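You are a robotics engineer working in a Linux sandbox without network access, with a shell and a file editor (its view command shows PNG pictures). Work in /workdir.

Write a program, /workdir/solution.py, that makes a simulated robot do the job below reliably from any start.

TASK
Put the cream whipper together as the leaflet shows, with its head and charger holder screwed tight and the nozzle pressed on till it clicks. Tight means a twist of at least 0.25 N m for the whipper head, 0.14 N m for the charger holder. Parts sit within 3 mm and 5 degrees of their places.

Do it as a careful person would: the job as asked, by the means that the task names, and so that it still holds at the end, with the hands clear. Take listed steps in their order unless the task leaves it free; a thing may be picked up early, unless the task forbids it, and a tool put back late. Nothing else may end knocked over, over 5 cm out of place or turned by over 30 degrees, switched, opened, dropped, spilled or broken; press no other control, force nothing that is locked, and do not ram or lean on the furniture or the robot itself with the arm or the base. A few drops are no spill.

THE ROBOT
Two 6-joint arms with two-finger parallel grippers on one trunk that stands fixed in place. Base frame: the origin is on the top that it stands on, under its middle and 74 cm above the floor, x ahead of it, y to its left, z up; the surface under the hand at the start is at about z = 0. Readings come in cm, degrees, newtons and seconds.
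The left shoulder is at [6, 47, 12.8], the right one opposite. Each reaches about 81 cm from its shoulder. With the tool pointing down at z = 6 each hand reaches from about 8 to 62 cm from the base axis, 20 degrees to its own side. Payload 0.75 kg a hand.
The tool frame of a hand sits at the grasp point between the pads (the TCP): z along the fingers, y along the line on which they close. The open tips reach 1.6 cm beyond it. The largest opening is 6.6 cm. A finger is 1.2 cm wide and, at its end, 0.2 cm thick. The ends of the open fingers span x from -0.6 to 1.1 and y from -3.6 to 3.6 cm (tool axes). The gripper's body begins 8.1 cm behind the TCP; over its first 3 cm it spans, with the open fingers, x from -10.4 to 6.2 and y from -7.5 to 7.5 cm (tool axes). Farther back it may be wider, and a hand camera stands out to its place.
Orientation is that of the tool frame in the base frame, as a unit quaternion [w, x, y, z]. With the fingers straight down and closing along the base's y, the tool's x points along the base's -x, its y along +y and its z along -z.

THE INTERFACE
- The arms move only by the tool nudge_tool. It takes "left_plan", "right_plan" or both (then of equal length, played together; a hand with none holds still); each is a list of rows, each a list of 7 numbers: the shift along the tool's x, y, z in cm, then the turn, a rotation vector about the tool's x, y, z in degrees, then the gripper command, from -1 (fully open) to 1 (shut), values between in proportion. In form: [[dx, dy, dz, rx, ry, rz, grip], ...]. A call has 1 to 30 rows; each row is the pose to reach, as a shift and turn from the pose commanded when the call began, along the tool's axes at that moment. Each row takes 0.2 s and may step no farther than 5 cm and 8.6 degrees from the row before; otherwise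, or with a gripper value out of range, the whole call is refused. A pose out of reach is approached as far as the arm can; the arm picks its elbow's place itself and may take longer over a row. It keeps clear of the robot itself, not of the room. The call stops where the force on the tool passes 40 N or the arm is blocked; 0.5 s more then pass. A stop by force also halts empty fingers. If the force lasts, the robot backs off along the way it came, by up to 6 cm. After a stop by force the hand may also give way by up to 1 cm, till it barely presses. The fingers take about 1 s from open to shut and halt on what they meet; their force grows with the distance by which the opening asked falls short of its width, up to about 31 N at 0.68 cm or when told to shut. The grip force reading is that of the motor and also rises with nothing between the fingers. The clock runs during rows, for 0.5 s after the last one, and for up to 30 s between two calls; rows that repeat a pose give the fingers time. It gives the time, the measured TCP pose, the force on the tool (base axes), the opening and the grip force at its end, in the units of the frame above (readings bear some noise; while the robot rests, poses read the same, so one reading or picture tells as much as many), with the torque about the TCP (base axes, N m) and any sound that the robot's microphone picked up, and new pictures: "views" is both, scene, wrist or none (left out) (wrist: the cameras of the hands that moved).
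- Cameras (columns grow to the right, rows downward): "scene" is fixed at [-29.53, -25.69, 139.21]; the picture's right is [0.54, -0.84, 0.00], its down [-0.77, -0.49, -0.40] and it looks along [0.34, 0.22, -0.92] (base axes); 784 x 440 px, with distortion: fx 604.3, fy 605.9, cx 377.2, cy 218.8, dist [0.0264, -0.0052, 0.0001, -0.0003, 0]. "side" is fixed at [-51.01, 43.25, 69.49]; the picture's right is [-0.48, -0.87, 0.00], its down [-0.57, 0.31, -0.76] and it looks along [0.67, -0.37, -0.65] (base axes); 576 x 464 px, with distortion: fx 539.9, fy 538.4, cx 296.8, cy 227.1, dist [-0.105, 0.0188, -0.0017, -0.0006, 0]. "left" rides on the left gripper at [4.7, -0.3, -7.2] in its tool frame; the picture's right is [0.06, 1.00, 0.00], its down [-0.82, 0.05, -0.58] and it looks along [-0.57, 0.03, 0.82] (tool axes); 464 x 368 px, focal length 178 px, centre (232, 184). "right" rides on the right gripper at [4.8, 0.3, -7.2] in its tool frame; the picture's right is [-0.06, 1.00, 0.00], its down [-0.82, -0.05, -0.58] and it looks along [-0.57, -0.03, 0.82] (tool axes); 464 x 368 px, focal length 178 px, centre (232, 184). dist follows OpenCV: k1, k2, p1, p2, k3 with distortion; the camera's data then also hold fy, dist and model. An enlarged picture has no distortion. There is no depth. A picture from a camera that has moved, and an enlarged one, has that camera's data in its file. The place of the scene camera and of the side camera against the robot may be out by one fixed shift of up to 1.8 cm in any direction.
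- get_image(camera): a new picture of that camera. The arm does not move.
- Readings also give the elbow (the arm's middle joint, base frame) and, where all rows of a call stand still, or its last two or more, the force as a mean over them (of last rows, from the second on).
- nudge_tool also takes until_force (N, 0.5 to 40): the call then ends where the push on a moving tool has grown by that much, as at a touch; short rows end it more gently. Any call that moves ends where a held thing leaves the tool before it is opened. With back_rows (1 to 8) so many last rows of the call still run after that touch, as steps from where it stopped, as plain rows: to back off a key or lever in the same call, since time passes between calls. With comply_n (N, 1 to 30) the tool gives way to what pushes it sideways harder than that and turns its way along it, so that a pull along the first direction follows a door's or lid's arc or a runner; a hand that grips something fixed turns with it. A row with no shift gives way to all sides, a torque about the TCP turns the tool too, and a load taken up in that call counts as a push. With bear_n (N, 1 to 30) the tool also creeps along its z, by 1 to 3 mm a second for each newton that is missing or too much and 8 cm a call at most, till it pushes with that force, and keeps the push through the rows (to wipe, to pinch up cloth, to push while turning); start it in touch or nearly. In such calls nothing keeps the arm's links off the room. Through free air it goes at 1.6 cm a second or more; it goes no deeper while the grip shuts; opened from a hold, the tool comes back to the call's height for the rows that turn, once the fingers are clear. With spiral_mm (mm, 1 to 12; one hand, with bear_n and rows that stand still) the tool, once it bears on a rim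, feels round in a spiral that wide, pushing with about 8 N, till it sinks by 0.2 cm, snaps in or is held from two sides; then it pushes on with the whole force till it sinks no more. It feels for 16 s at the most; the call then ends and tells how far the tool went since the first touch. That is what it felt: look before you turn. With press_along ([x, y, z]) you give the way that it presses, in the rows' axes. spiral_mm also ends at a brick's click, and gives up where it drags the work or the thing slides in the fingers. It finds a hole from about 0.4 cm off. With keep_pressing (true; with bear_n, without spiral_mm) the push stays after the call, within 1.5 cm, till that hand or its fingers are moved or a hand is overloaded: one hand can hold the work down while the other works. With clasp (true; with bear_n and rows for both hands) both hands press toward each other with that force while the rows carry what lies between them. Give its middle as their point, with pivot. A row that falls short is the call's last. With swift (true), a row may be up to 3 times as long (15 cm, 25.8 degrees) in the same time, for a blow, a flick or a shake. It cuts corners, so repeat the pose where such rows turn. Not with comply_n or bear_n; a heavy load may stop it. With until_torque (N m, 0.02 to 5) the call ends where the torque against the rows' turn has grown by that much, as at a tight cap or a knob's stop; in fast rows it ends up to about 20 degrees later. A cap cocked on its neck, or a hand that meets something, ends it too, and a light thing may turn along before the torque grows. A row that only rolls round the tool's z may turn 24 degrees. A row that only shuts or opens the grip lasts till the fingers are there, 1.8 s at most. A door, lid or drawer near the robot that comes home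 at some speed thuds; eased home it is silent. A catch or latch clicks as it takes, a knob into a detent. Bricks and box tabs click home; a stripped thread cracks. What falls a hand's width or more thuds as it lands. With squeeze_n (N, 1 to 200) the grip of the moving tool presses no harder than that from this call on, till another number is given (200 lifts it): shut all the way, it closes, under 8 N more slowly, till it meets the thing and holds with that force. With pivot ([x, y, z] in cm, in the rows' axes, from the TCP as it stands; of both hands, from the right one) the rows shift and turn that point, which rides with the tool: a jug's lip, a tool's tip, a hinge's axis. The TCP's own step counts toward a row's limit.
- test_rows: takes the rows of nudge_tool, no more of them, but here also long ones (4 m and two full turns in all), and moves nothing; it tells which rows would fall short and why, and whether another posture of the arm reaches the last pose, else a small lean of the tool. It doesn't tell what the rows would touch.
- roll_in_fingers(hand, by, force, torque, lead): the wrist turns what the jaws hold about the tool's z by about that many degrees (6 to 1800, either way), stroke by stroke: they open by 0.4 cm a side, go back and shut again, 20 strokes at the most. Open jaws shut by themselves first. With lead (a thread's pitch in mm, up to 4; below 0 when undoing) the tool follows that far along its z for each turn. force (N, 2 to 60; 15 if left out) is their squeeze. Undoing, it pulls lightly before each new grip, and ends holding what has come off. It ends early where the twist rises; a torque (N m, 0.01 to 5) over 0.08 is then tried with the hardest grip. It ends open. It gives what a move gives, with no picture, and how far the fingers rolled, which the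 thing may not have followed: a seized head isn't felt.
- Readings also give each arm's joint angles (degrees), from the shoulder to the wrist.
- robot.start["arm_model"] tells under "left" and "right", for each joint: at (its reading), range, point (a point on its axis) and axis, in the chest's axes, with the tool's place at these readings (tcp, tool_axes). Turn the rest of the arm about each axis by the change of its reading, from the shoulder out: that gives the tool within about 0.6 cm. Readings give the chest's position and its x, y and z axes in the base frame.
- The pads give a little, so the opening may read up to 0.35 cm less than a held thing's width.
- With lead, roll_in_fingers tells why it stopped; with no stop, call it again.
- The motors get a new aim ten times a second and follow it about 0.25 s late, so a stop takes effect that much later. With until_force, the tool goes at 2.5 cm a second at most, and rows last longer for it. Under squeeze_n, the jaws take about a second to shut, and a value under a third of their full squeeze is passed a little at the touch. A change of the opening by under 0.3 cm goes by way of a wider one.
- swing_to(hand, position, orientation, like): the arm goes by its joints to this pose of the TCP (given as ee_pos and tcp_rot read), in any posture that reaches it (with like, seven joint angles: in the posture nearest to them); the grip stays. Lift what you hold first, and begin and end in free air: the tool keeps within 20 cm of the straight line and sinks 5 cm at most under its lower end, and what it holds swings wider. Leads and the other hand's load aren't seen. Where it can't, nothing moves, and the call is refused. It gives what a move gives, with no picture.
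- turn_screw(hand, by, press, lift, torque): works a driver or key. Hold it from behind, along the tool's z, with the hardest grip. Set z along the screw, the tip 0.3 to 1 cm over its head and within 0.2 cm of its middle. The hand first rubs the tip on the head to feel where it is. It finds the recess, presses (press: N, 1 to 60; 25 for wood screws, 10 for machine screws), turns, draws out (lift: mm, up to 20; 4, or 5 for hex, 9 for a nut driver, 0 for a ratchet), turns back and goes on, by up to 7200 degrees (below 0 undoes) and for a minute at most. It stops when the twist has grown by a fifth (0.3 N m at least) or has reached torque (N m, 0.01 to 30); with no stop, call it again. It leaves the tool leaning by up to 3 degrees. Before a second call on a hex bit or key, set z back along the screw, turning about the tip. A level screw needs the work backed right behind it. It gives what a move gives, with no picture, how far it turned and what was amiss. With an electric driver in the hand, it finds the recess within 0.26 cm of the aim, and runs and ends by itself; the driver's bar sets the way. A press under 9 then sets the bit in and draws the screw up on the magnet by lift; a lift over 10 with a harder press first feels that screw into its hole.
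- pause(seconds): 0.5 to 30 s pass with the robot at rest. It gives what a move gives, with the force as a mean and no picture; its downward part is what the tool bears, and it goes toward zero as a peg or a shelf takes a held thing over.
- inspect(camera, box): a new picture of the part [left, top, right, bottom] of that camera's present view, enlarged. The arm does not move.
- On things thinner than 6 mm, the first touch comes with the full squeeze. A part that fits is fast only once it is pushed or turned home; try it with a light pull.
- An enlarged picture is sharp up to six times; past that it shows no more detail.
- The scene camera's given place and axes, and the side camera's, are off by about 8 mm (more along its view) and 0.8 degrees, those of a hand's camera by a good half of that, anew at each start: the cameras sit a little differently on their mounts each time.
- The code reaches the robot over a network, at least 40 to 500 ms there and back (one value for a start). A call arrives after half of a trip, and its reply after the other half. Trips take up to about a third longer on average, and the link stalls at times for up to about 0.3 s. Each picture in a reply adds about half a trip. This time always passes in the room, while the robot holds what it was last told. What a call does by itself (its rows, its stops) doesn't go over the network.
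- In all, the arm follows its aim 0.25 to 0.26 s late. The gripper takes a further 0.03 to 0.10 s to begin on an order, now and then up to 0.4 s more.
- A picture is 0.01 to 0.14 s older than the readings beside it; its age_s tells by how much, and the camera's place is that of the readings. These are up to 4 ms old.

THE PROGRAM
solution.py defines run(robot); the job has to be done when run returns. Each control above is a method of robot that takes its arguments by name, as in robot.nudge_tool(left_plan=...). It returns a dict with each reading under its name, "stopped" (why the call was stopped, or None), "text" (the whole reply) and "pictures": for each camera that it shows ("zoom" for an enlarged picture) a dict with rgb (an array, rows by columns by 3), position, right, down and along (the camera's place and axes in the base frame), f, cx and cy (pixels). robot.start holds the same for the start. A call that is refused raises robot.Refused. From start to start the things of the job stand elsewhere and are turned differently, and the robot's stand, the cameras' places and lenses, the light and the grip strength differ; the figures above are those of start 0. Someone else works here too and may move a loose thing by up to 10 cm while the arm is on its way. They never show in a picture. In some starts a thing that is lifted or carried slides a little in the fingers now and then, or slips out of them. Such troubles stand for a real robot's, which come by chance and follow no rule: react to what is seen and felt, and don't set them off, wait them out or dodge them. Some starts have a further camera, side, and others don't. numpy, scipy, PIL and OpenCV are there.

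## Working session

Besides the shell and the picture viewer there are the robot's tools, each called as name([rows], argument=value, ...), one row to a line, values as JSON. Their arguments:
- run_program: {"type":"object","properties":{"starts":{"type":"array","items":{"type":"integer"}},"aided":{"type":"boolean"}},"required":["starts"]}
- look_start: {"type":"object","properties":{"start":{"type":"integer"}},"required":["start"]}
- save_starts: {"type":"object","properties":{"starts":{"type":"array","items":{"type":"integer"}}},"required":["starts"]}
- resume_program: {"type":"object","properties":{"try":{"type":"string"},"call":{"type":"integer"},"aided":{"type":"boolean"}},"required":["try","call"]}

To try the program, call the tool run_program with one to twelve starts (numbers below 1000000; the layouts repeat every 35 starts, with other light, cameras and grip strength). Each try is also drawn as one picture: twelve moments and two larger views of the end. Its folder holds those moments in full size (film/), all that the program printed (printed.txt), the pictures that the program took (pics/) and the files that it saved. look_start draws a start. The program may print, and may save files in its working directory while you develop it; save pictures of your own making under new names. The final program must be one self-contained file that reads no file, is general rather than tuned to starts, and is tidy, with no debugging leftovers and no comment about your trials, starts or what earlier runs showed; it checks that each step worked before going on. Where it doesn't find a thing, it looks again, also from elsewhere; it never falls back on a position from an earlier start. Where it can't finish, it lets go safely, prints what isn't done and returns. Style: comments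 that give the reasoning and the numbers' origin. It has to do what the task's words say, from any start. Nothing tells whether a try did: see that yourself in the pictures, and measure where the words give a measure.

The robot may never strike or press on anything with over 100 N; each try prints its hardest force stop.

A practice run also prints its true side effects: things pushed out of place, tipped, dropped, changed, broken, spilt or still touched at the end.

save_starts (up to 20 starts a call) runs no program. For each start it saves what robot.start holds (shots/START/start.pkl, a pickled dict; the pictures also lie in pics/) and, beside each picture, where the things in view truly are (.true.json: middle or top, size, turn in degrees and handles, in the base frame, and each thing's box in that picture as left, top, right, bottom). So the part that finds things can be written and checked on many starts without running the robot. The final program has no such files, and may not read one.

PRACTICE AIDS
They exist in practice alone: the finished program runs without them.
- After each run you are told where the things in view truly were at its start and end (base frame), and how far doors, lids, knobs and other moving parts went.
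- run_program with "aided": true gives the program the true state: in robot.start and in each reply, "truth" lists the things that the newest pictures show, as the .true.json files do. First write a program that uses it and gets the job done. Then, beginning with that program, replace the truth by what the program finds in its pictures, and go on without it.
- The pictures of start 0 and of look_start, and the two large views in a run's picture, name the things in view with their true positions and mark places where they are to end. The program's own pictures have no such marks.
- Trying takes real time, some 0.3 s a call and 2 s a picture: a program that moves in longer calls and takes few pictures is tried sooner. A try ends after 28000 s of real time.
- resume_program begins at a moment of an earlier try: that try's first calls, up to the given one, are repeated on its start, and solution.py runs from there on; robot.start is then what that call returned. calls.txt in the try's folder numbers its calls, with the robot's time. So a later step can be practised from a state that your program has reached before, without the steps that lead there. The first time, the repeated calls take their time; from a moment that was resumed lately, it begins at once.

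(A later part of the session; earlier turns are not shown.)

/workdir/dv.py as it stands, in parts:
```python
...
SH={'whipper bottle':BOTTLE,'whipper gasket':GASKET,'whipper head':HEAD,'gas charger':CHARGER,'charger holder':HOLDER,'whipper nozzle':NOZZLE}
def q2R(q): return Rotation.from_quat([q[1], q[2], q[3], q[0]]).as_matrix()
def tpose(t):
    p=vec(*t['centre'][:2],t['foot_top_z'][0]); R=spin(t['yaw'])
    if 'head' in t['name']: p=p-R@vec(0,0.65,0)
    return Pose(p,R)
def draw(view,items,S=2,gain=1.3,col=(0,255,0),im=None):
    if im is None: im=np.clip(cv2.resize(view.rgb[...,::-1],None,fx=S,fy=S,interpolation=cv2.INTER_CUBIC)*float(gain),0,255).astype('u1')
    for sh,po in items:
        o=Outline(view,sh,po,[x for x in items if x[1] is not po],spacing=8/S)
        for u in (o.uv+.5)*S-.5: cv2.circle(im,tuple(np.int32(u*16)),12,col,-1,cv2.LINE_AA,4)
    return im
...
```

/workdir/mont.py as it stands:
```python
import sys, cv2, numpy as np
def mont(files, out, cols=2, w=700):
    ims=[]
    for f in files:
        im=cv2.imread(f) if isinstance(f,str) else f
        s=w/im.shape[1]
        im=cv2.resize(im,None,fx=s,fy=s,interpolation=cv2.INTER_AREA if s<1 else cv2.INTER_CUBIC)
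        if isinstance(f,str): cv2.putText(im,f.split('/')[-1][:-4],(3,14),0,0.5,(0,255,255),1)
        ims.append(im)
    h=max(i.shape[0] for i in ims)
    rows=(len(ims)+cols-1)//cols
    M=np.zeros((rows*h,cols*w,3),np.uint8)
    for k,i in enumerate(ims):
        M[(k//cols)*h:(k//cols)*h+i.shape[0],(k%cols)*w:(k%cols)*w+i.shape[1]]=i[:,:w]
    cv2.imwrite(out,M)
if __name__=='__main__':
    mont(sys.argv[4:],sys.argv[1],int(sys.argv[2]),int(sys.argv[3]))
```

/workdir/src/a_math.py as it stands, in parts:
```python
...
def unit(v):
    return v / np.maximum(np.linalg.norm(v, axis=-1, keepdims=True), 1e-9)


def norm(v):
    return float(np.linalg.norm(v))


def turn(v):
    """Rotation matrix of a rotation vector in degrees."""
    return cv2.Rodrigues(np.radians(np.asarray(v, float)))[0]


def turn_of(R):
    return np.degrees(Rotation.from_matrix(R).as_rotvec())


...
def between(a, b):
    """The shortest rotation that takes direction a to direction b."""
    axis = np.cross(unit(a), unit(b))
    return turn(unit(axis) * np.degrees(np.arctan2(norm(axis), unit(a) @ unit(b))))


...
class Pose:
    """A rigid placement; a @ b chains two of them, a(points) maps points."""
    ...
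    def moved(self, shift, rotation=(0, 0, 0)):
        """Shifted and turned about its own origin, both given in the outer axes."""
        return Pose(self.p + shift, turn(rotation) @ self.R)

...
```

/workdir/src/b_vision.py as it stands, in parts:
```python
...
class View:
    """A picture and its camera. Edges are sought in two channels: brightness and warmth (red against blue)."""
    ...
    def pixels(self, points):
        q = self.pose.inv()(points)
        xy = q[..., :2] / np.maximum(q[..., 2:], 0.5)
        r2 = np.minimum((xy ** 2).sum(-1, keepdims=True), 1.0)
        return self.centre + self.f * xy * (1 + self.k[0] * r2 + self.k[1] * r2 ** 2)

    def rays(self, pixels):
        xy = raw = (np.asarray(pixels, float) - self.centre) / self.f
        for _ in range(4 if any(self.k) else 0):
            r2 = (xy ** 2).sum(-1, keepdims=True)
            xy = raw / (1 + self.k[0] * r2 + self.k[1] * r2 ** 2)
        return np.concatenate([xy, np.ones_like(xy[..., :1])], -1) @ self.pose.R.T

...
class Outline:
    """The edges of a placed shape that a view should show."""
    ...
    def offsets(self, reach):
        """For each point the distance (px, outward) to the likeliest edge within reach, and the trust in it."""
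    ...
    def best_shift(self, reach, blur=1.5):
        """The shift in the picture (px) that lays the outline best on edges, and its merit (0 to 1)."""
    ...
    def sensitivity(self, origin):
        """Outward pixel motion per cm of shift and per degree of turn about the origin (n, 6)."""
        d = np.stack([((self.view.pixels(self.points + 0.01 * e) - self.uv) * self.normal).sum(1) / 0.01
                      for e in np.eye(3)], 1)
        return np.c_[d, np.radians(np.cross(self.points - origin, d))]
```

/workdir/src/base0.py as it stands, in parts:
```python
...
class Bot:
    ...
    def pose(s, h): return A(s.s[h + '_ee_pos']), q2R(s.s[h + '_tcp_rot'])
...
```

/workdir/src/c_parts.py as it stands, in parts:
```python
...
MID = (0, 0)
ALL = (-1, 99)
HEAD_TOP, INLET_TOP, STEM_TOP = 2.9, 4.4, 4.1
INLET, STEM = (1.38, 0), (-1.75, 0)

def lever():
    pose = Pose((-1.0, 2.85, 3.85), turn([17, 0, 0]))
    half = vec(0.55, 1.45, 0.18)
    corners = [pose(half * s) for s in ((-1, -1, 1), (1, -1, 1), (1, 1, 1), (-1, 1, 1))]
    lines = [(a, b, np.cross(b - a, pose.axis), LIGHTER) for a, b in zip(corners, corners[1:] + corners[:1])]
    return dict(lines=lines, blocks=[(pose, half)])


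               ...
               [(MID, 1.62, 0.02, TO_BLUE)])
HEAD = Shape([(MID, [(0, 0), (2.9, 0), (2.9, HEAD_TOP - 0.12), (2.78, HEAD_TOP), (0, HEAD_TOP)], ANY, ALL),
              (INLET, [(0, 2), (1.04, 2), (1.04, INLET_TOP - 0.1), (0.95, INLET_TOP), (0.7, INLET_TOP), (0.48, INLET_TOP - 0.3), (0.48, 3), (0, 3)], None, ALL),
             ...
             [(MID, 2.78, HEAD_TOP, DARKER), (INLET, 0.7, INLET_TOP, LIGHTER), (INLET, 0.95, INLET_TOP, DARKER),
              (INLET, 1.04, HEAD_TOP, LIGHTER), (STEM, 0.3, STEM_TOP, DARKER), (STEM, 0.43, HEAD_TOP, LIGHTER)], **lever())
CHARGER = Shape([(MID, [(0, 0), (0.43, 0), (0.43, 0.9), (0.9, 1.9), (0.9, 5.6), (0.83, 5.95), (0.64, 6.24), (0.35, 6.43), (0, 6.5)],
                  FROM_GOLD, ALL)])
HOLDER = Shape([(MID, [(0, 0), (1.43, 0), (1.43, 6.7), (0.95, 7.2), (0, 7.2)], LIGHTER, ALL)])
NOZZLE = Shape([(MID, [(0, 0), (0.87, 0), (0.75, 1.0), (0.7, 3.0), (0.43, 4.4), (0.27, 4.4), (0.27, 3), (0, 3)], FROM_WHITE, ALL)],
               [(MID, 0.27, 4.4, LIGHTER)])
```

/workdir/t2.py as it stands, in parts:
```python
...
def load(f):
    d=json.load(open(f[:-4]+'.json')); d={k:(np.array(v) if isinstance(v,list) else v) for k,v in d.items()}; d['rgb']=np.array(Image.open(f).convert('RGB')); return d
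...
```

View /workdir/v/a.png

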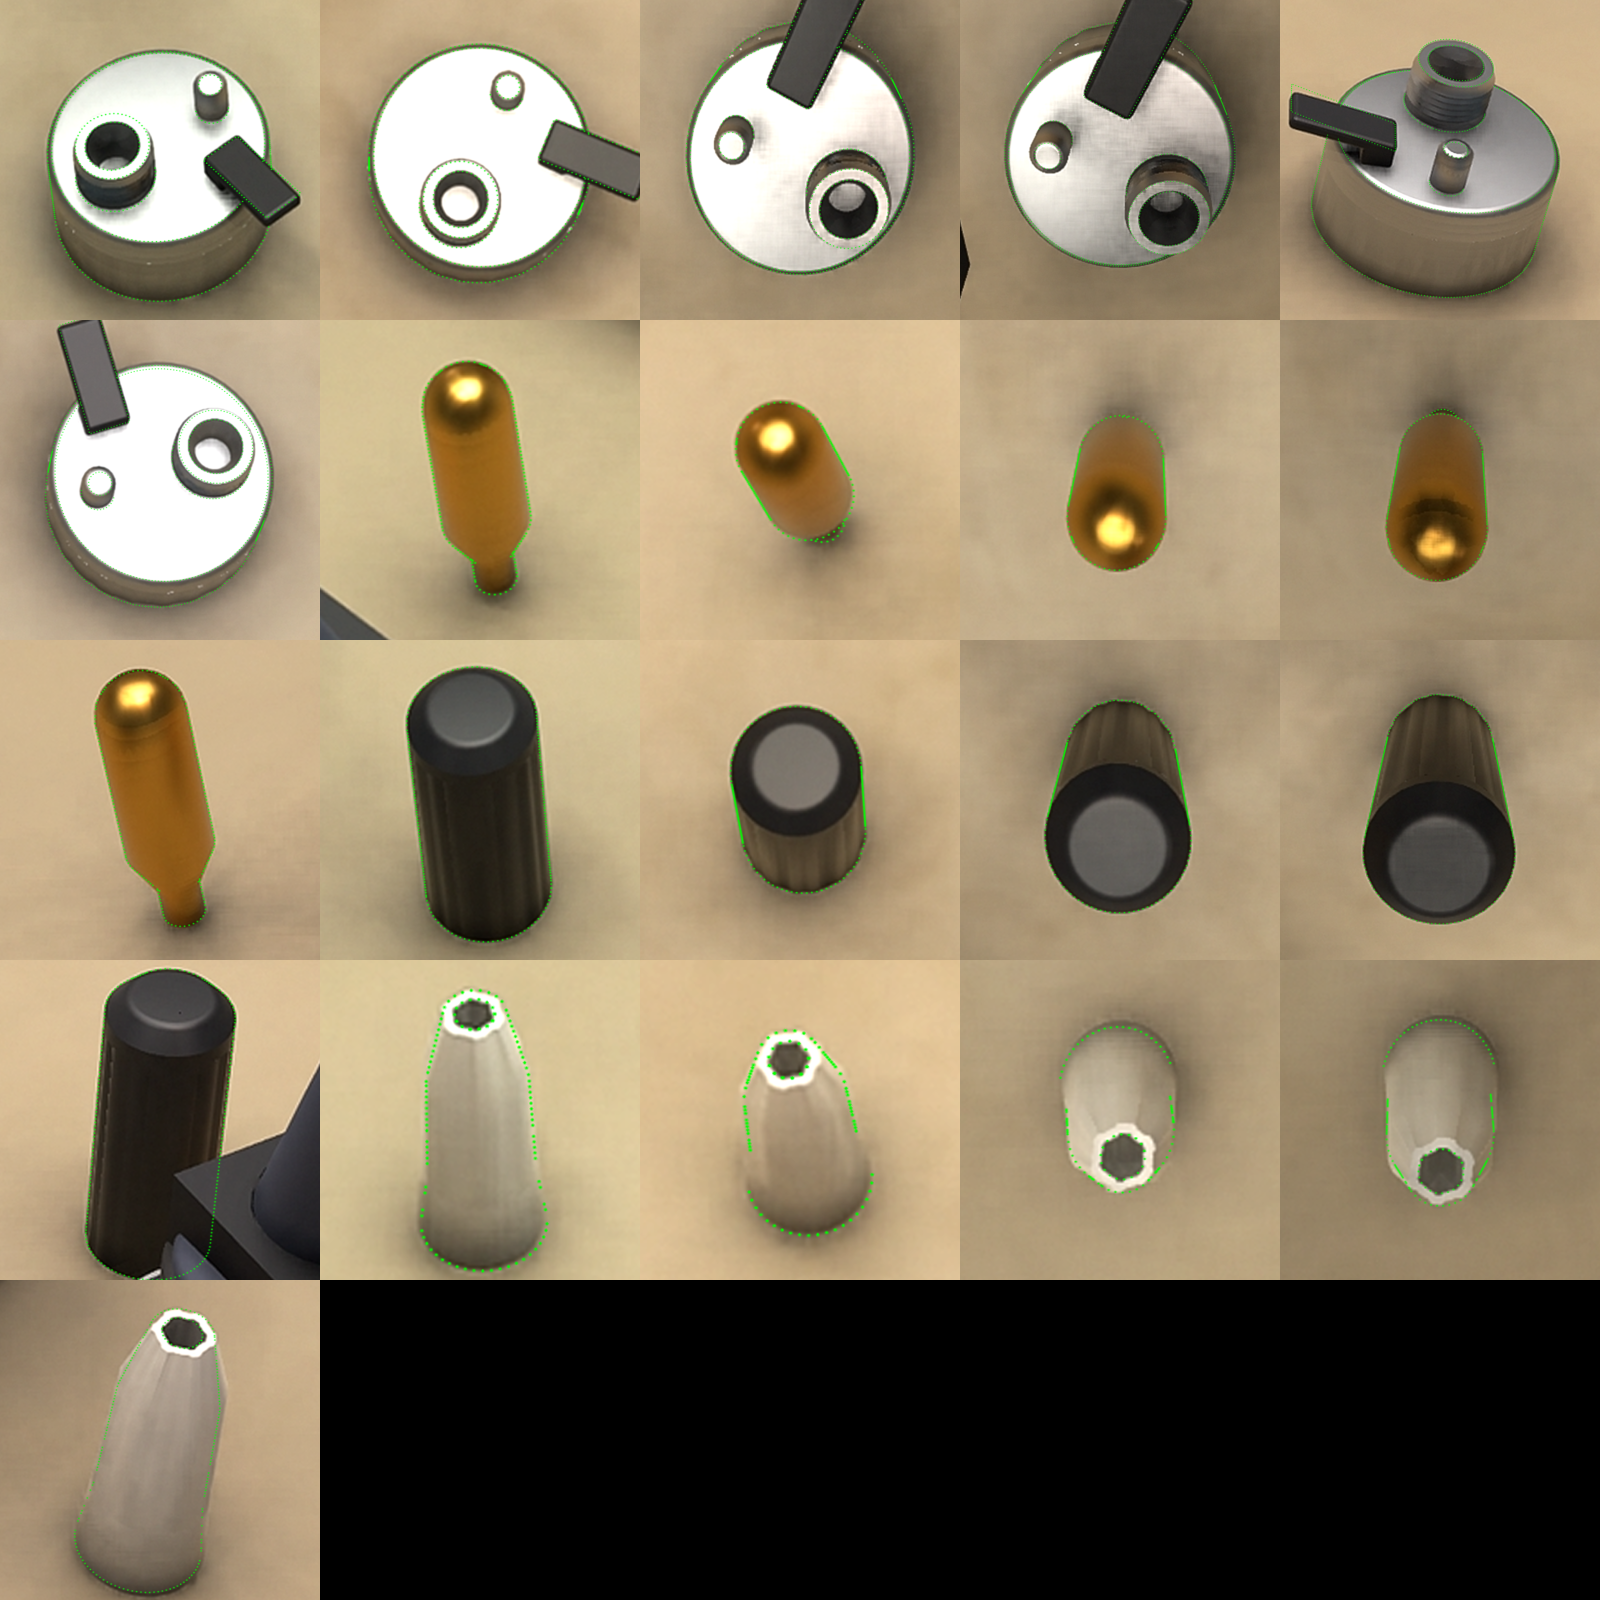

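```bash
cd /workdir; python3 - <<'EOF'
s=open('src/c_parts.py').read()
s=s.replace("(INLET, 1.04, HEAD_TOP, LIGHTER)","(INLET, 1.04, 2.98, LIGHTER)").replace("(STEM, 0.43, HEAD_TOP, LIGHTER)","(STEM, 0.43, 2.98, LIGHTER)")
s=s.replace("= 2.9, 4.4, 4.1","= 2.9, 4.4, 4.13").replace("(1.38, 0), (-1.75, 0)","(1.37, 0), (-1.76, 0)").replace("(2.9, HEAD_TOP - 0.12)","(2.92, HEAD_TOP - 0.16)").replace("half = vec(0.55, 1.45, 0.18)","half = vec(0.58, 1.45, 0.16)")
s=s.replace("[(0, 0), (0.43, 0), (0.43, 0.9), (0.9, 1.9), (0.9, 5.6), (0.83, 5.95), (0.64, 6.24), (0.35, 6.43), (0, 6.5)]","[(0, 0), (0.4, 0), (0.4, 0.9), (0.87, 1.9), (0.87, 5.6), (0.8, 5.94), (0.62, 6.22), (0.34, 6.41), (0, 6.48)]")
s=s.replace("[(0, 0), (1.43, 0), (1.43, 6.7), (0.95, 7.2), (0, 7.2)], LIGHTER, ALL)])","[(0, 0), (1.44, 0), (1.44, 6.69), (0.95, 7.2), (0, 7.2)], LIGHTER, ALL)],\n               [(MID, 0.93, 7.2, DARKER)])")
s=s.replace("(0.87, 0), (0.75, 1.0), (0.7, 3.0), (0.43, 4.4)","(0.87, 0), (0.79, 1.0), (0.74, 3.0), (0.43, 4.4)").replace("[(MID, 0.27, 4.4, LIGHTER)]","[(MID, 0.27, 4.4, LIGHTER), (MID, 0.43, 4.4, DARKER)]").replace("FROM_WHITE, ALL)","FROM_WHITE, (-1, 4.3))").replace("(0.74, 3.0), (0.43, 4.4)","(0.74, 3.0), (0.46, 4.28), (0.43, 4.4)")
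open('src/c_parts.py','w').write(s)
EOF
cat > t3.py <<'EOF'
from dv import *
def camfit(v,items,reach=25):
    # fit camera pose to fixed objects
    if reach:
        os_=[Outline(v,s,p,spacing=2) for s,p in items]; os_=[o for o in os_ if len(o)>5]
        o=os_[0]
        for k in('uv','normal','cue'): setattr(o,k,np.concatenate([getattr(q,k) for q in os_]))
        s,m=o.best_shift(reach); c=o.uv.mean(0)
        v.pose=Pose(v.pose.p,between(v.rays(c+s),v.rays(c))@v.pose.R)
    sig=vec(1,1,1,3,3,3); x=np.zeros(6)
    for r in (5,4,3,2,1.5,1.2,1.2):
        H=np.diag(sig**-2); g=-x/sig**2; obs=[]
        for i,(s,p) in enumerate(items):
            o=Outline(v,s,p,[q for q in items if q[1] is not p],spacing=1.5)
            if len(o)<5: continue
            e,w=o.offsets(r); J=-o.sensitivity(v.pose.p); w=w/(1+(e/(r/2))**2); w=w*min(1,150/len(o))
            H+=J.T@(w[:,None]*J); g+=J.T@(w*e); obs.append((i,o,e,w))
        dx=np.linalg.solve(H,g); x+=dx; v.pose=v.pose.moved(dx[:3],dx[3:])
    return H,obs
def analyse(L,h,show=True):
    W=[r for t,r in L if t[0]=='w']
    T={}
    for t,r in L:
        for x in r['truth']: T[x['name']]=x
    items=[(SH[n],tpose(T[n])) for n in SH if n in T]
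    mx=np.percentile([r['pictures'][h]['rgb'].mean(2) for r in W],90,axis=0); blind=cv2.dilate((mx<50).astype('u1'),np.ones((5,5)))>0
    V=[]
    for r in W:
        v=View(r['pictures'][h]); v.blind=blind; V.append(v)
    for it in range(4):
        n=len(items); Hs=np.eye(2*n)/.03**2; gs=np.concatenate([(tpose(T[k]).p-p.p)[:2] for k,(s,p) in zip([k for k in SH if k in T],items)])/.03**2; out=[]
        for v,r in zip(V,W):
            H,obs=camfit(v,items,25 if it==0 else 0); B=np.zeros((6,2*n))
            for i,o,e,w in obs:
                J=-o.sensitivity(v.pose.p); K=-J[:,:2]; B[:,2*i:2*i+2]=J.T@(w[:,None]*K); Hs[2*i:2*i+2,2*i:2*i+2]+=K.T@(w[:,None]*K); gs[2*i:2*i+2]+=K.T@(w*e)
            Hs-=B.T@np.linalg.solve(H,B)
            q=np.mean(np.concatenate([(abs(e)<.7)*(w>0) for i,o,e,w in obs]))
            out.append(dict(q=r[h+'_joint angles'],tool=Pose(r[h+'_ee_pos'],q2R(r[h+'_tcp_rot'])),given=v.given,true=v.pose,H=H,n=len(obs),qual=q,F=r[h+'_force'],M=r[h+'_wrist_torque']))
        d=np.linalg.solve(Hs,gs).reshape(n,2)
        if it<3: items=[(s,p.moved([*dd,0])) for (s,p),dd in zip(items,d)]
    for o in out:
        E=o['true']@o['given'].inv()
        if show: print(np.round(o['q']).astype(int),'tcp err',E(o['tool'].p)-o['tool'].p,'rot',turn_of(E.R),'sd',np.sqrt(np.diag(np.linalg.inv(o['H'])))[3:].max().round(2),o['n'],round(o['qual'],2))
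    return out
if __name__=='__main__':
    out=analyse(pickle.load(open('runs/004_start6/log.pkl','rb')),'right'); pickle.dump([{k:((v.p,v.R) if isinstance(v,Pose) else v) for k,v in o.items()} for o in out],open('cal6.pkl','wb'))
EOF
time python3 t3.py
```

```text
[ 60 -22   0 110   0  92   0] tcp err [0.13 0.35 0.77] rot [-1.85 -3.65  2.07] sd 0.12 5 0.54
[ 60 -22   0 110   0  92 -60] tcp err [0.58 0.51 0.8 ] rot [-1.44 -3.19  1.12] sd 0.15 5 0.59
[  60  -22    0  110    0   92 -120] tcp err [0.45 0.94 0.66] rot [-0.83 -3.4   1.01] sd 0.12 5 0.49
[  61  -22    0  110    0   92 -175] tcp err [0.04 1.52 1.03] rot [-1.84 -3.91  2.1 ] sd 0.12 4 0.61
[ 81 -20   0 112   0  88   0] tcp err [0.23 0.46 0.61] rot [-0.94 -3.82  1.96] sd 0.17 6 0.42
[ 81 -20   0 112   0  88  59] tcp err [-0.11  0.52  0.39] rot [-0.62 -3.16  1.58] sd 0.14 6 0.38
[74  1  0 87  0 92  0] tcp err [-0.06  0.42  0.36] rot [-1.22 -3.44  2.13] sd 0.1 6 0.55
[ 74   1   0  86   0  93 -70] tcp err [0.25 0.85 0.44] rot [-0.79 -3.72  1.91] sd 0.15 6 0.47
[  74    1    0   86    0   92 -140] tcp err [0.13 1.16 0.4 ] rot [ 0.03 -3.07  1.27] sd 0.2 6 0.38
[  74    1    0   86    0   92 -175] tcp err [-0.56  0.89  0.34] rot [ 0.58 -3.72  2.23] sd 0.28 3 0.58
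[  74    1    0   86    0   92 -175] tcp err [-0.55  0.88  0.33] rot [ 0.6  -3.69  2.22] sd 0.27 3 0.58
[75 22  0 61  0 97  0] tcp err [0.57 0.15 0.41] rot [-0.29 -1.52  1.  ] sd 0.81 3 0.68
[ 75  22   0  61   0  97 -90] tcp err [0.2  0.19 0.75] rot [ 1.75 -3.7   0.34] sd 0.21 4 0.6
[  75   22    0   61    0   96 -150] tcp err [0.27 1.03 0.48] rot [ 0.3  -2.    1.56] sd 0.25 6 0.36
[ 61  -3   0  80   0 103   0] tcp err [-0.22  0.53  0.61] rot [-1.77 -3.46  1.47] sd 0.13 6 0.64
[ 61  -4   0  81   0 103 -59] tcp err [0.17 0.77 0.65] rot [-1.58 -3.79  1.2 ] sd 0.17 6 0.52
[ 90 -31   0 135  -1  75   0] tcp err [0.19 0.47 0.03] rot [ 0.97 -4.34  1.68] sd 0.25 4 0.49
[ 90 -31   0 136   0  75  40] tcp err [0.67 0.47 0.74] rot [-1.13 -2.24  3.6 ] sd 0.25 4 0.4
[107 -10   0 119   0  71   0] tcp err [ 1.66 -0.44  0.95] rot [3.37 2.34 4.62] sd 0.29 6 0.58
[107  -6   0 126   0  60   0] tcp err [ 1.14 -0.2   1.  ] rot [2.05 2.12 5.53] sd 0.43 4 0.66
[ 92   2   0 100   0  78  90] tcp err [ 0.01 -0.17  0.68] rot [ 1.53 -1.22  2.42] sd 0.15 6 0.52
[ 92   4   0 107   0  68  90] tcp err [-0.2  -0.02  0.62] rot [ 0.8  -1.56  2.93] sd 0.13 6 0.54
[ 72 -15   0 106   0  88   0] tcp err [0.12 0.41 0.58] rot [-1.38 -3.69  2.16] sd 0.11 6 0.46
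[ 72 -14   0 115   0  79   0] tcp err [0.2  0.27 0.68] rot [-1.43 -3.7   2.65] sd 0.09 6 0.45
[ 62   8   0 103   0  68 -40] tcp err [ 0.02 -0.06  0.64] rot [ 0.52 -4.52  1.57] sd 0.23 5 0.75
[ 62  13   0 109   0  58 -41] tcp err [0.16 0.1  0.7 ] rot [ 0.58 -4.2   1.93] sd 0.23 4 0.69
[ 69  29   0  66   0  85 -50] tcp err [0.48 0.68 0.04] rot [-1.87 -2.19  2.51] sd 0.55 4 0.5
[ 69  30   0  73   0  76 -50] tcp err [0.34 0.3  1.1 ] rot [-2.09 -3.88  1.45] sd 0.51 2 0.78
[86 40  0 45  0 96 70] tcp err [-0.41 -0.35  0.83] rot [ 2.32 -2.68  0.71] sd 0.2 4 0.71
[86 39  0 55  0 86 70] tcp err [ 0.35 -0.19  0.52] rot [1.87 4.25 2.96] sd 0.38 3 0.51
real	0m33.731s
user	0m33.409s
sys	0m0.540s
```

```bash
cd /workdir; cat > t4.py <<'EOF'
from dv import *
L=pickle.load(open('runs/004_start6/log.pkl','rb')); C=pickle.load(open('cal6.pkl','rb'))
W=[r for t,r in L if t[0]=='w']; T={x['name']:x for x in L[0][1]['truth']}
items=[(SH[n],tpose(T[n])) for n in SH]
ims=[draw(View(W[i]['pictures']['right'],Pose(*C[i]['true'])),items,3) for i in (0,4,8,18)]
mont(ims,'v/a.png',2,800)
EOF
python3 t4.py
```

```text
(no output)
```

View /workdir/v/a.png

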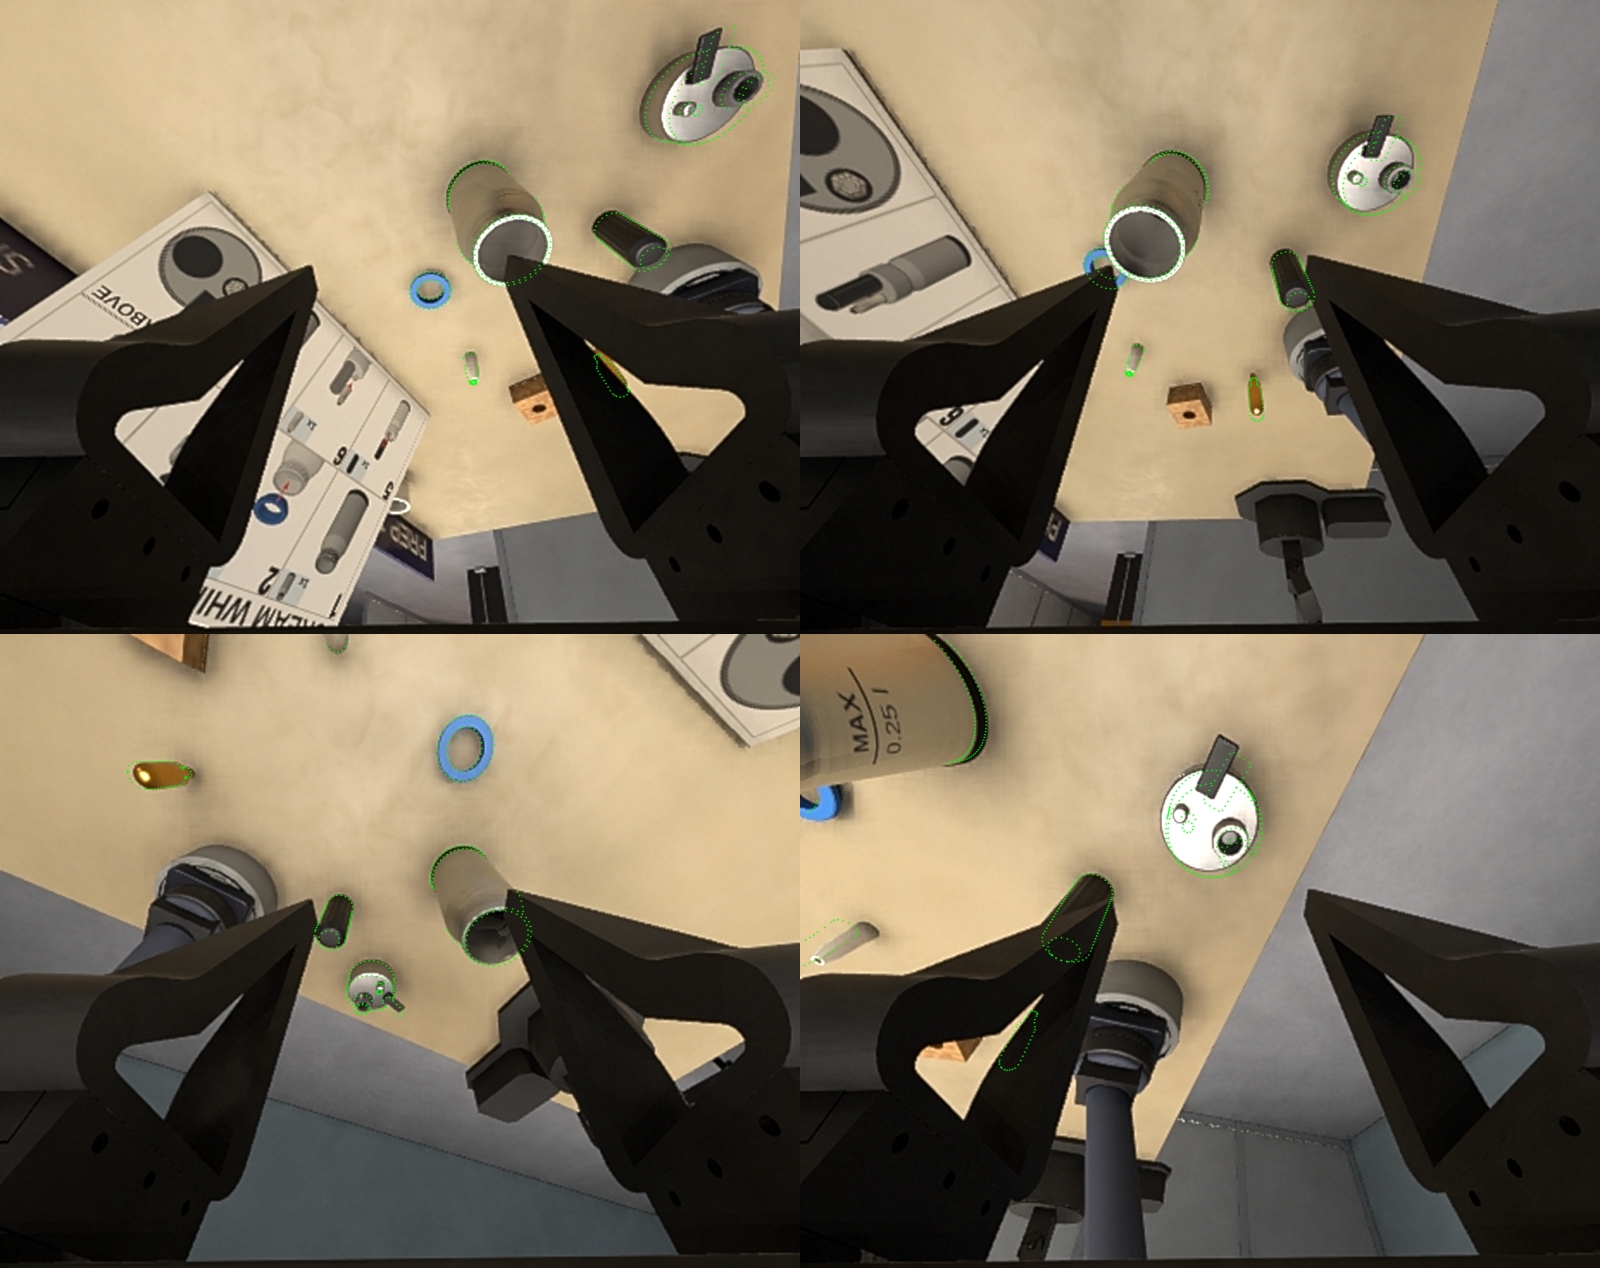

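```bash
cd /workdir; python3 - <<'EOF'
s=open('t3.py').read()
s=s.replace("""    sig=vec(1,1,1,3,3,3); x=np.zeros(6)
""","""        for rr in (14,8):
            P=[];U=[];Wt=[]
            for s,p in items:
                o=Outline(v,s,p,spacing=1.5)
                if len(o)<.5*o.total or len(o)<12: continue
                sh,m=o.best_shift(rr,0.8); c=o.points.mean(0); P.append(c); U.append(v.pixels(c)+sh); Wt.append(m)
            if len(P)<2: break
            p0=v.pose; P=np.array(P);U=np.array(U)
            def res(x):
                v.pose=p0.moved(x[:3],x[3:]); return np.r_[((v.pixels(P)-U)*np.array(Wt)[:,None]*2).ravel(),x/vec(.7,.7,.7,3,3,3)]
            res(least_squares(res,np.zeros(6),loss='soft_l1',diff_step=None,x_scale=1).x)
    sig=vec(1,1,1,3,3,3); x=np.zeros(6)
""").replace("25 if it==0 else 0","25 if it==0 else 4 if it==1 else 0")
open('t3.py','w').write(s)
EOF
time python3 t3.py
```

```text
[ 60 -22   0 110   0  92   0] tcp err [-0.    0.    0.92] rot [-0.85 -3.68  1.61] sd 0.14 6 0.42
[ 60 -22   0 110   0  92 -60] tcp err [0.47 0.26 1.03] rot [-0.64 -3.99  1.74] sd 0.17 5 0.63
[  60  -22    0  110    0   92 -120] tcp err [0.54 0.7  1.06] rot [-0.03 -3.62  1.48] sd 0.14 5 0.49
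[  61  -22    0  110    0   92 -175] tcp err [-0.09  1.26  1.02] rot [-0.66 -4.41  2.32] sd 0.13 4 0.52
[ 81 -20   0 112   0  88   0] tcp err [0.26 0.25 0.6 ] rot [ 0.23 -3.13  1.74] sd 0.16 6 0.36
[ 81 -20   0 112   0  88  59] tcp err [-0.14  0.21  0.36] rot [ 0.64 -3.34  2.5 ] sd 0.15 6 0.39
[74  1  0 87  0 92  0] tcp err [-0.35  0.17  0.6 ] rot [ 0.   -4.21  2.4 ] sd 0.1 5 0.64
[ 74   1   0  86   0  93 -70] tcp err [-0.09  0.7   0.77] rot [ 0.2  -4.66  2.56] sd 0.14 6 0.48
[  74    1    0   86    0   92 -140] tcp err [0.21 1.34 1.11] rot [ 0.61 -2.92  1.57] sd 0.22 6 0.38
[  74    1    0   86    0   92 -175] tcp err [-0.9   0.89  0.65] rot [ 1.31 -4.61  2.88] sd 0.26 4 0.61
[  74    1    0   86    0   92 -175] tcp err [-0.89  0.89  0.65] rot [ 1.32 -4.57  2.86] sd 0.25 4 0.63
[75 22  0 61  0 97  0] tcp err [ 0.56 -0.05  1.17] rot [ 1.2  -1.39  1.52] sd 0.92 3 0.68
[ 75  22   0  61   0  97 -90] tcp err [0.4  1.31 1.19] rot [ 0.16 -2.95  1.13] sd 0.23 4 0.65
[  75   22    0   61    0   96 -150] tcp err [0.31 1.39 1.32] rot [ 1.2  -2.07  1.02] sd 0.34 6 0.36
[ 61  -3   0  80   0 103   0] tcp err [-0.51  0.17  0.9 ] rot [-0.61 -4.19  1.7 ] sd 0.14 5 0.64
[ 61  -4   0  81   0 103 -59] tcp err [0.04 0.32 1.03] rot [-0.27 -4.21  1.3 ] sd 0.18 6 0.45
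[ 90 -31   0 135  -1  75   0] tcp err [0.53 0.9  0.92] rot [-1.33 -1.69  1.69] sd 0.28 4 0.41
[ 90 -31   0 136   0  75  40] tcp err [0.06 0.33 0.93] rot [-0.08 -1.85  2.2 ] sd 0.31 3 0.3
[107 -10   0 119   0  71   0] tcp err [ 0.58 -0.55  0.35] rot [ 5.95 -1.49  2.63] sd 0.48 5 0.29
[107  -6   0 126   0  60   0] tcp err [0.37 0.5  1.19] rot [1.17 0.35 2.74] sd 0.52 3 0.43
[ 92   2   0 100   0  78  90] tcp err [-0.39 -0.01  1.29] rot [ 1.72 -1.06  3.45] sd 0.16 6 0.4
[ 92   4   0 107   0  68  90] tcp err [-0.56  0.02  1.12] rot [ 1.66 -1.32  4.04] sd 0.13 6 0.42
[ 72 -15   0 106   0  88   0] tcp err [0.03 0.09 0.8 ] rot [ 0.01 -3.67  1.92] sd 0.11 6 0.46
[ 72 -14   0 115   0  79   0] tcp err [0.14 0.02 0.91] rot [ 0.13 -3.26  2.19] sd 0.09 6 0.5
[ 62   8   0 103   0  68 -40] tcp err [0.1  0.23 1.32] rot [-0.25 -4.61  2.19] sd 0.25 5 0.62
[ 62  13   0 109   0  58 -41] tcp err [0.56 0.5  0.96] rot [-1.14 -1.82  3.22] sd 0.26 4 0.75
[ 69  29   0  66   0  85 -50] tcp err [ 0.77  0.24 -0.75] rot [-0.12  0.34  2.02] sd 0.94 4 0.36
[ 69  30   0  73   0  76 -50] tcp err [ 0.33 -0.93  1.52] rot [-1.59 -2.78 -3.08] sd 0.51 4 0.54
[86 40  0 45  0 96 70] tcp err [-0.2   0.86  0.56] rot [ 0.08 -2.01  0.01] sd 0.38 4 0.61
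[86 39  0 55  0 86 70] tcp err [-0.3   0.74  0.8 ] rot [0.85 4.45 4.79] sd 0.36 4 0.62
real	0m39.734s
user	0m39.453s
sys	0m0.713s
```

```bash
cd /workdir; cat > t5.py <<'EOF'
from dv import *
L=pickle.load(open('runs/004_start6/log.pkl','rb')); C=pickle.load(open('cal6.pkl','rb')); h='right'
W=[r for t,r in L if t[0]=='w']; T={x['name']:x for x in L[0][1]['truth']}
names=list(SH); items=[(SH[n],tpose(T[n])) for n in SH]
mx=np.percentile([r['pictures'][h]['rgb'].mean(2) for r in W],90,axis=0); blind=cv2.dilate((mx<50).astype('u1'),np.ones((5,5)))>0
obs=[];V=[]
for i,r in enumerate(W):
    v=View(r['pictures'][h],Pose(*C[i]['true'])); v.blind=blind; V.append(v)
    for k,(s,p) in enumerate(items):
        o=Outline(v,s,p,[q for q in items if q[1] is not p],spacing=1.5)
        if len(o)<.6*o.total or len(o)<15: continue
        sh,m=o.best_shift(14,0.8); o.uv=o.uv+sh
        for it in range(3):
            e,w=o.offsets(1.5); d=np.linalg.lstsq(o.normal*w[:,None],e*w,rcond=None)[0]; o.uv=o.uv+d; sh=sh+d
        if m>.35: c=o.points.mean(0); obs.append((i,k,c,v.pixels(c)+sh,m))
n=len(V); P0=[v.pose for v in V]; f0=V[0].f.copy()
def res(x):
    out=[]
    for i,v in enumerate(V): v.pose=P0[i].moved(x[6*i:6*i+3],x[6*i+3:6*i+6]); v.f=f0*(1+x[-2]/100); v.k=[x[-1]/100,0]
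    for i,k,c,u,m in obs: out.append((V[i].pixels(c+[*x[6*n+2*k:6*n+2*k+2],0])-u)/.3)
    return np.r_[np.ravel(out),x[:6*n]/np.tile([1,1,1,3,3,3],n),x[6*n:-2]/np.repeat([.05,.05,1,.05,.05,.05],2)]
x=least_squares(res,np.zeros(6*n+14),loss='cauchy',f_scale=2).x
r=res(x); print(x[6*n:], np.median(abs(r[:2*len(obs)]))*.3, len(obs), (abs(r[:2*len(obs)])>3).sum())
for i,v in enumerate(V):
    E=v.pose@v.given.inv(); t=Pose(*C[i]['tool']); print(np.round(C[i]['q']).astype(int),E(t.p)-t.p,turn_of(E.R),sum(o[0]==i for o in obs))
EOF
python3 t5.py
```

```text
[-0.07  0.01  0.01  0.    0.12 -0.05  0.01 -0.02  0.02 -0.02 -0.    0.03  0.41  0.17] 0.036984782017626124 88 0
[ 60 -22   0 110   0  92   0] [ 0.33 -0.21  0.84] [-0.7  -2.56  1.36] 4
[ 60 -22   0 110   0  92 -60] [0.82 0.3  1.  ] [-1.25 -2.85  1.34] 4
[  60  -22    0  110    0   92 -120] [0.8  0.81 1.01] [-0.74 -2.89  1.24] 4
[  61  -22    0  110    0   92 -175] [0.42 1.02 0.81] [-0.24 -2.54  1.32] 3
[ 81 -20   0 112   0  88   0] [0.51 0.18 0.74] [-0.06 -2.27  1.38] 4
[ 81 -20   0 112   0  88  59] [0.08 0.1  0.59] [ 0.7  -1.69  1.52] 3
[74  1  0 87  0 92  0] [0.36 0.15 0.83] [-0.55 -2.31  1.42] 3
[ 74   1   0  86   0  93 -70] [0.75 0.72 0.82] [-0.42 -2.74  1.34] 4
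[  74    1    0   86    0   92 -140] [0.32 1.32 0.86] [-0.09 -2.71  1.33] 5
[  74    1    0   86    0   92 -175] [-0.25  1.31  0.78] [ 0.11 -3.07  1.47] 3
[  74    1    0   86    0   92 -175] [-0.25  1.32  0.78] [ 0.11 -3.05  1.45] 3
[75 22  0 61  0 97  0] [ 0.62 -0.26  1.04] [ 0.48 -1.63  1.61] 1
[ 75  22   0  61   0  97 -90] [0.2  0.86 0.74] [ 0.01 -3.62  0.97] 4
[  75   22    0   61    0   96 -150] [0.08 1.37 0.76] [-0.04 -2.53  1.18] 6
[ 61  -3   0  80   0 103   0] [0.29 0.04 0.83] [-0.97 -2.3   0.94] 3
[ 61  -4   0  81   0 103 -59] [0.66 0.63 0.93] [-1.58 -2.87  0.86] 4
[ 90 -31   0 135  -1  75   0] [0.53 0.41 0.9 ] [ 0.29 -2.58  2.12] 2
[ 90 -31   0 136   0  75  40] [0.16 0.31 0.88] [-0.18 -2.06  2.07] 2
[107 -10   0 119   0  71   0] [ 0.48 -0.47  0.39] [ 6.15 -1.29  2.67] 1
[107  -6   0 126   0  60   0] [0.52 0.29 1.08] [0.77 0.1  2.7 ] 1
[ 92   2   0 100   0  78  90] [-0.56  0.31  0.78] [ 0.91 -2.09  1.95] 4
[ 92   4   0 107   0  68  90] [-0.65  0.16  1.17] [ 1.87 -1.39  2.21] 2
[ 72 -15   0 106   0  88   0] [0.35 0.04 0.81] [-0.41 -2.6   1.42] 5
[ 72 -14   0 115   0  79   0] [ 0.33 -0.04  0.81] [-0.3  -2.65  1.89] 4
[ 62   8   0 103   0  68 -40] [ 0.1  -0.01  1.29] [-0.66 -4.46  2.07] 2
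[ 62  13   0 109   0  58 -41] [0.49 0.18 0.93] [-1.44 -1.47  2.88] 2
[ 69  29   0  66   0  85 -50] [ 0.7   0.54 -0.64] [0.51 0.5  1.95] 1
[ 69  30   0  73   0  76 -50] [ 0.49 -0.13  1.79] [-0.07 -2.96 -3.36] 1
[86 40  0 45  0 96 70] [-0.45  0.47  0.38] [-0.81 -1.53  1.03] 2
[86 39  0 55  0 86 70] [-0.1   0.22  0.82] [-0.03  4.12  4.49] 1
```

```bash
cd /workdir; cat > t6.py <<'EOF'
from dv import *
def axes_at(model,q):
    T=Pose(); out=[]
    for a0,p,ax,a in zip(model['at'],model['point'],model['axis'],q):
        if not any(ax): continue
        p=np.array(p)+[0,0,12.8]; ax=unit(np.array(ax)); out.append((T(p),T.R@ax)); R=turn(ax*(a-a0)); T=T@Pose(p-R@p,R)
    return out,T@Pose(np.array(model['tcp'])+[0,0,12.8],Rotation.from_matrix(np.array(model['tool_axes']).T).as_matrix())
def measure(V,items,reach):
    obs=[]
    for i,v in enumerate(V):
        for k,(s,p) in enumerate(items):
            o=Outline(v,s,p,[q for q in items if q[1] is not p],spacing=1.5)
            if len(o)<.6*o.total or len(o)<15: continue
            sh,m=o.best_shift(reach,0.8); o.uv=o.uv+sh
            for it in range(3):
                e,w=o.offsets(1.5); d=np.linalg.lstsq(o.normal*w[:,None],e*w,rcond=None)[0]; o.uv=o.uv+d; sh=sh+d
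            if m>.3: c=o.points.mean(0); obs.append((i,k,c,v.pixels(c)+sh,m))
    return obs
def calib(L,h,x0=None,verbose=True):
    W=[r for t,r in L if t[0]=='w' and h in r['pictures']]; T={x['name']:x for t,r in L for x in r['truth']}; model=L[0][1]['arm_model'][h]
    items=[(SH[n],tpose(T[n])) for n in SH]
    mx=np.percentile([r['pictures'][h]['rgb'].mean(2) for r in W],90,axis=0); blind=cv2.dilate((mx<50).astype('u1'),np.ones((5,5)))>0
    V=[View(r['pictures'][h]) for r in W]
    for v in V: v.blind=blind
    K=[axes_at(model,r[h+'_joint angles']) for r in W]; tools=[Pose(r[h+'_ee_pos'],q2R(r[h+'_tcp_rot'])) for r in W]
    print('fk err',np.abs([k[1].p-t.p for k,t in zip(K,tools)]).max(0))
    def grav(ax,tool):
        # lumped masses: elbow, forearm, wrist, hand
        ms=[(ax[2][0],.6,2),(ax[3][0],.4,3),(ax[4][0],.3,4),(tool([-1.2,0,-12]),.7,6)]
        return np.array([sum(np.cross(c-p,-UP*m*.098)@a for c,m,j0 in ms if j<j0) for j,(p,a) in enumerate(ax)])
    G=[grav(k[0],t) for k,t in zip(K,tools)]
    FR=[np.array([(np.cross(t.p-p,r[h+'_force'])/100+r[h+'_wrist_torque'])@a for p,a in k[0]]) for k,t,r in zip(K,tools,W)]
    def pose(i,x):
        E=Pose()
        for j,(p,a) in enumerate(K[i][0]):
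            R=turn(a*(x[j]+x[12+j]*G[i][j]+x[18+j]*np.tanh(FR[i][j]/vec(.5,1,.7,.1,.1,.02)[j]))); E=E@Pose(p-R@p,R)
        c=(tools[i].inv()@V[i].given).moved(x[6:9],x[9:12])
        return (E@tools[i]).moved(x[24:27])@c
    def solve(obs,sig,x,per=0):
        n=len(V); I=np.array([o[0] for o in obs]); Kk=np.array([o[1] for o in obs]); C=np.array([o[2] for o in obs]); U=np.array([o[3] for o in obs])
        def res(x):
            out=np.zeros((len(obs),2))
            for i,v in enumerate(V):
                v.pose=pose(i,x); m=I==i; out[m]=(v.pixels(C[m]+np.c_[x[27:].reshape(-1,2)[Kk[m]],0*Kk[m]])-U[m])/.4
            d=np.linalg.norm(out,axis=1)[:,None]+1e-9; s=np.sqrt(9*np.log1p(d*d/9))/d
            res.raw=out*.4
            return np.r_[(out*s).ravel(),x/sig]
        x=least_squares(res,x).x; res(x); return x,np.linalg.norm(res.raw,axis=1)
    z=1e-4
    s0=np.r_[[2]*6,[.5]*3,[.5]*3,[z]*6,[z]*6,[z]*3,[.06]*12]; x=np.zeros(len(s0))
    for reach in (22,12,6,4):
        obs=measure(V,items,reach); x,r=solve(obs,s0,x)
    for name,idx,val in (('offsets',[],0),('+shift',range(24,27),.5),('+grav',range(12,18),1),('+fric',range(18,24),.3)):
        s0[list(idx)]=val; x,r=solve(obs,s0,x)
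        print(name,len(obs),'med %.2f p90 %.2f'%(np.median(r),np.percentile(r,90)),'off',x[:6],'he',x[6:12],'g',x[12:18],'fr',x[18:24],'sh',x[24:27])
    return x
if __name__=='__main__':
    calib(pickle.load(open(sys.argv[1],'rb')),sys.argv[2])
EOF
time python3 t6.py runs/004_start6/log.pkl right
```

```text
fk err [0.04 0.05 0.05]
offsets 92 med 0.26 p90 0.63 off [ 1.35  0.45 -0.29 -2.48 -1.02 -0.47] he [ 0.37 -0.3  -0.85  0.05  0.35  0.01] g [-0. -0.  0. -0.  0. -0.] fr [ 0.  0.  0.  0.  0. -0.] sh [-0.  0.  0.]
+shift 92 med 0.22 p90 0.44 off [ 0.79  0.31 -0.07 -2.54 -1.04 -0.44] he [ 0.41 -0.32 -0.39  0.04  0.28 -0.  ] g [ 0. -0.  0.  0. -0. -0.] fr [ 0.  0.  0. -0.  0.  0.] sh [-0.44  0.28  0.48]
+grav 92 med 0.22 p90 0.44 off [ 0.79  0.71 -0.33 -2.53 -1.09 -0.46] he [ 0.42 -0.31 -0.43  0.04  0.27  0.01] g [-0.   -0.03  0.04 -0.06 -0.09 -0.02] fr [ 0.  0.  0. -0.  0.  0.] sh [-0.44  0.21  0.54]
+fric 92 med 0.22 p90 0.44 off [ 0.78  0.7  -0.35 -2.53 -1.11 -0.48] he [ 0.43 -0.31 -0.49  0.04  0.26  0.02] g [ 0.   -0.03  0.05  0.02 -0.02 -0.01] fr [ 0.04 -0.02  0.02 -0.02 -0.   -0.01] sh [-0.44  0.21  0.5 ]
real	0m25.089s
user	0m25.015s
sys	0m0.528s
```

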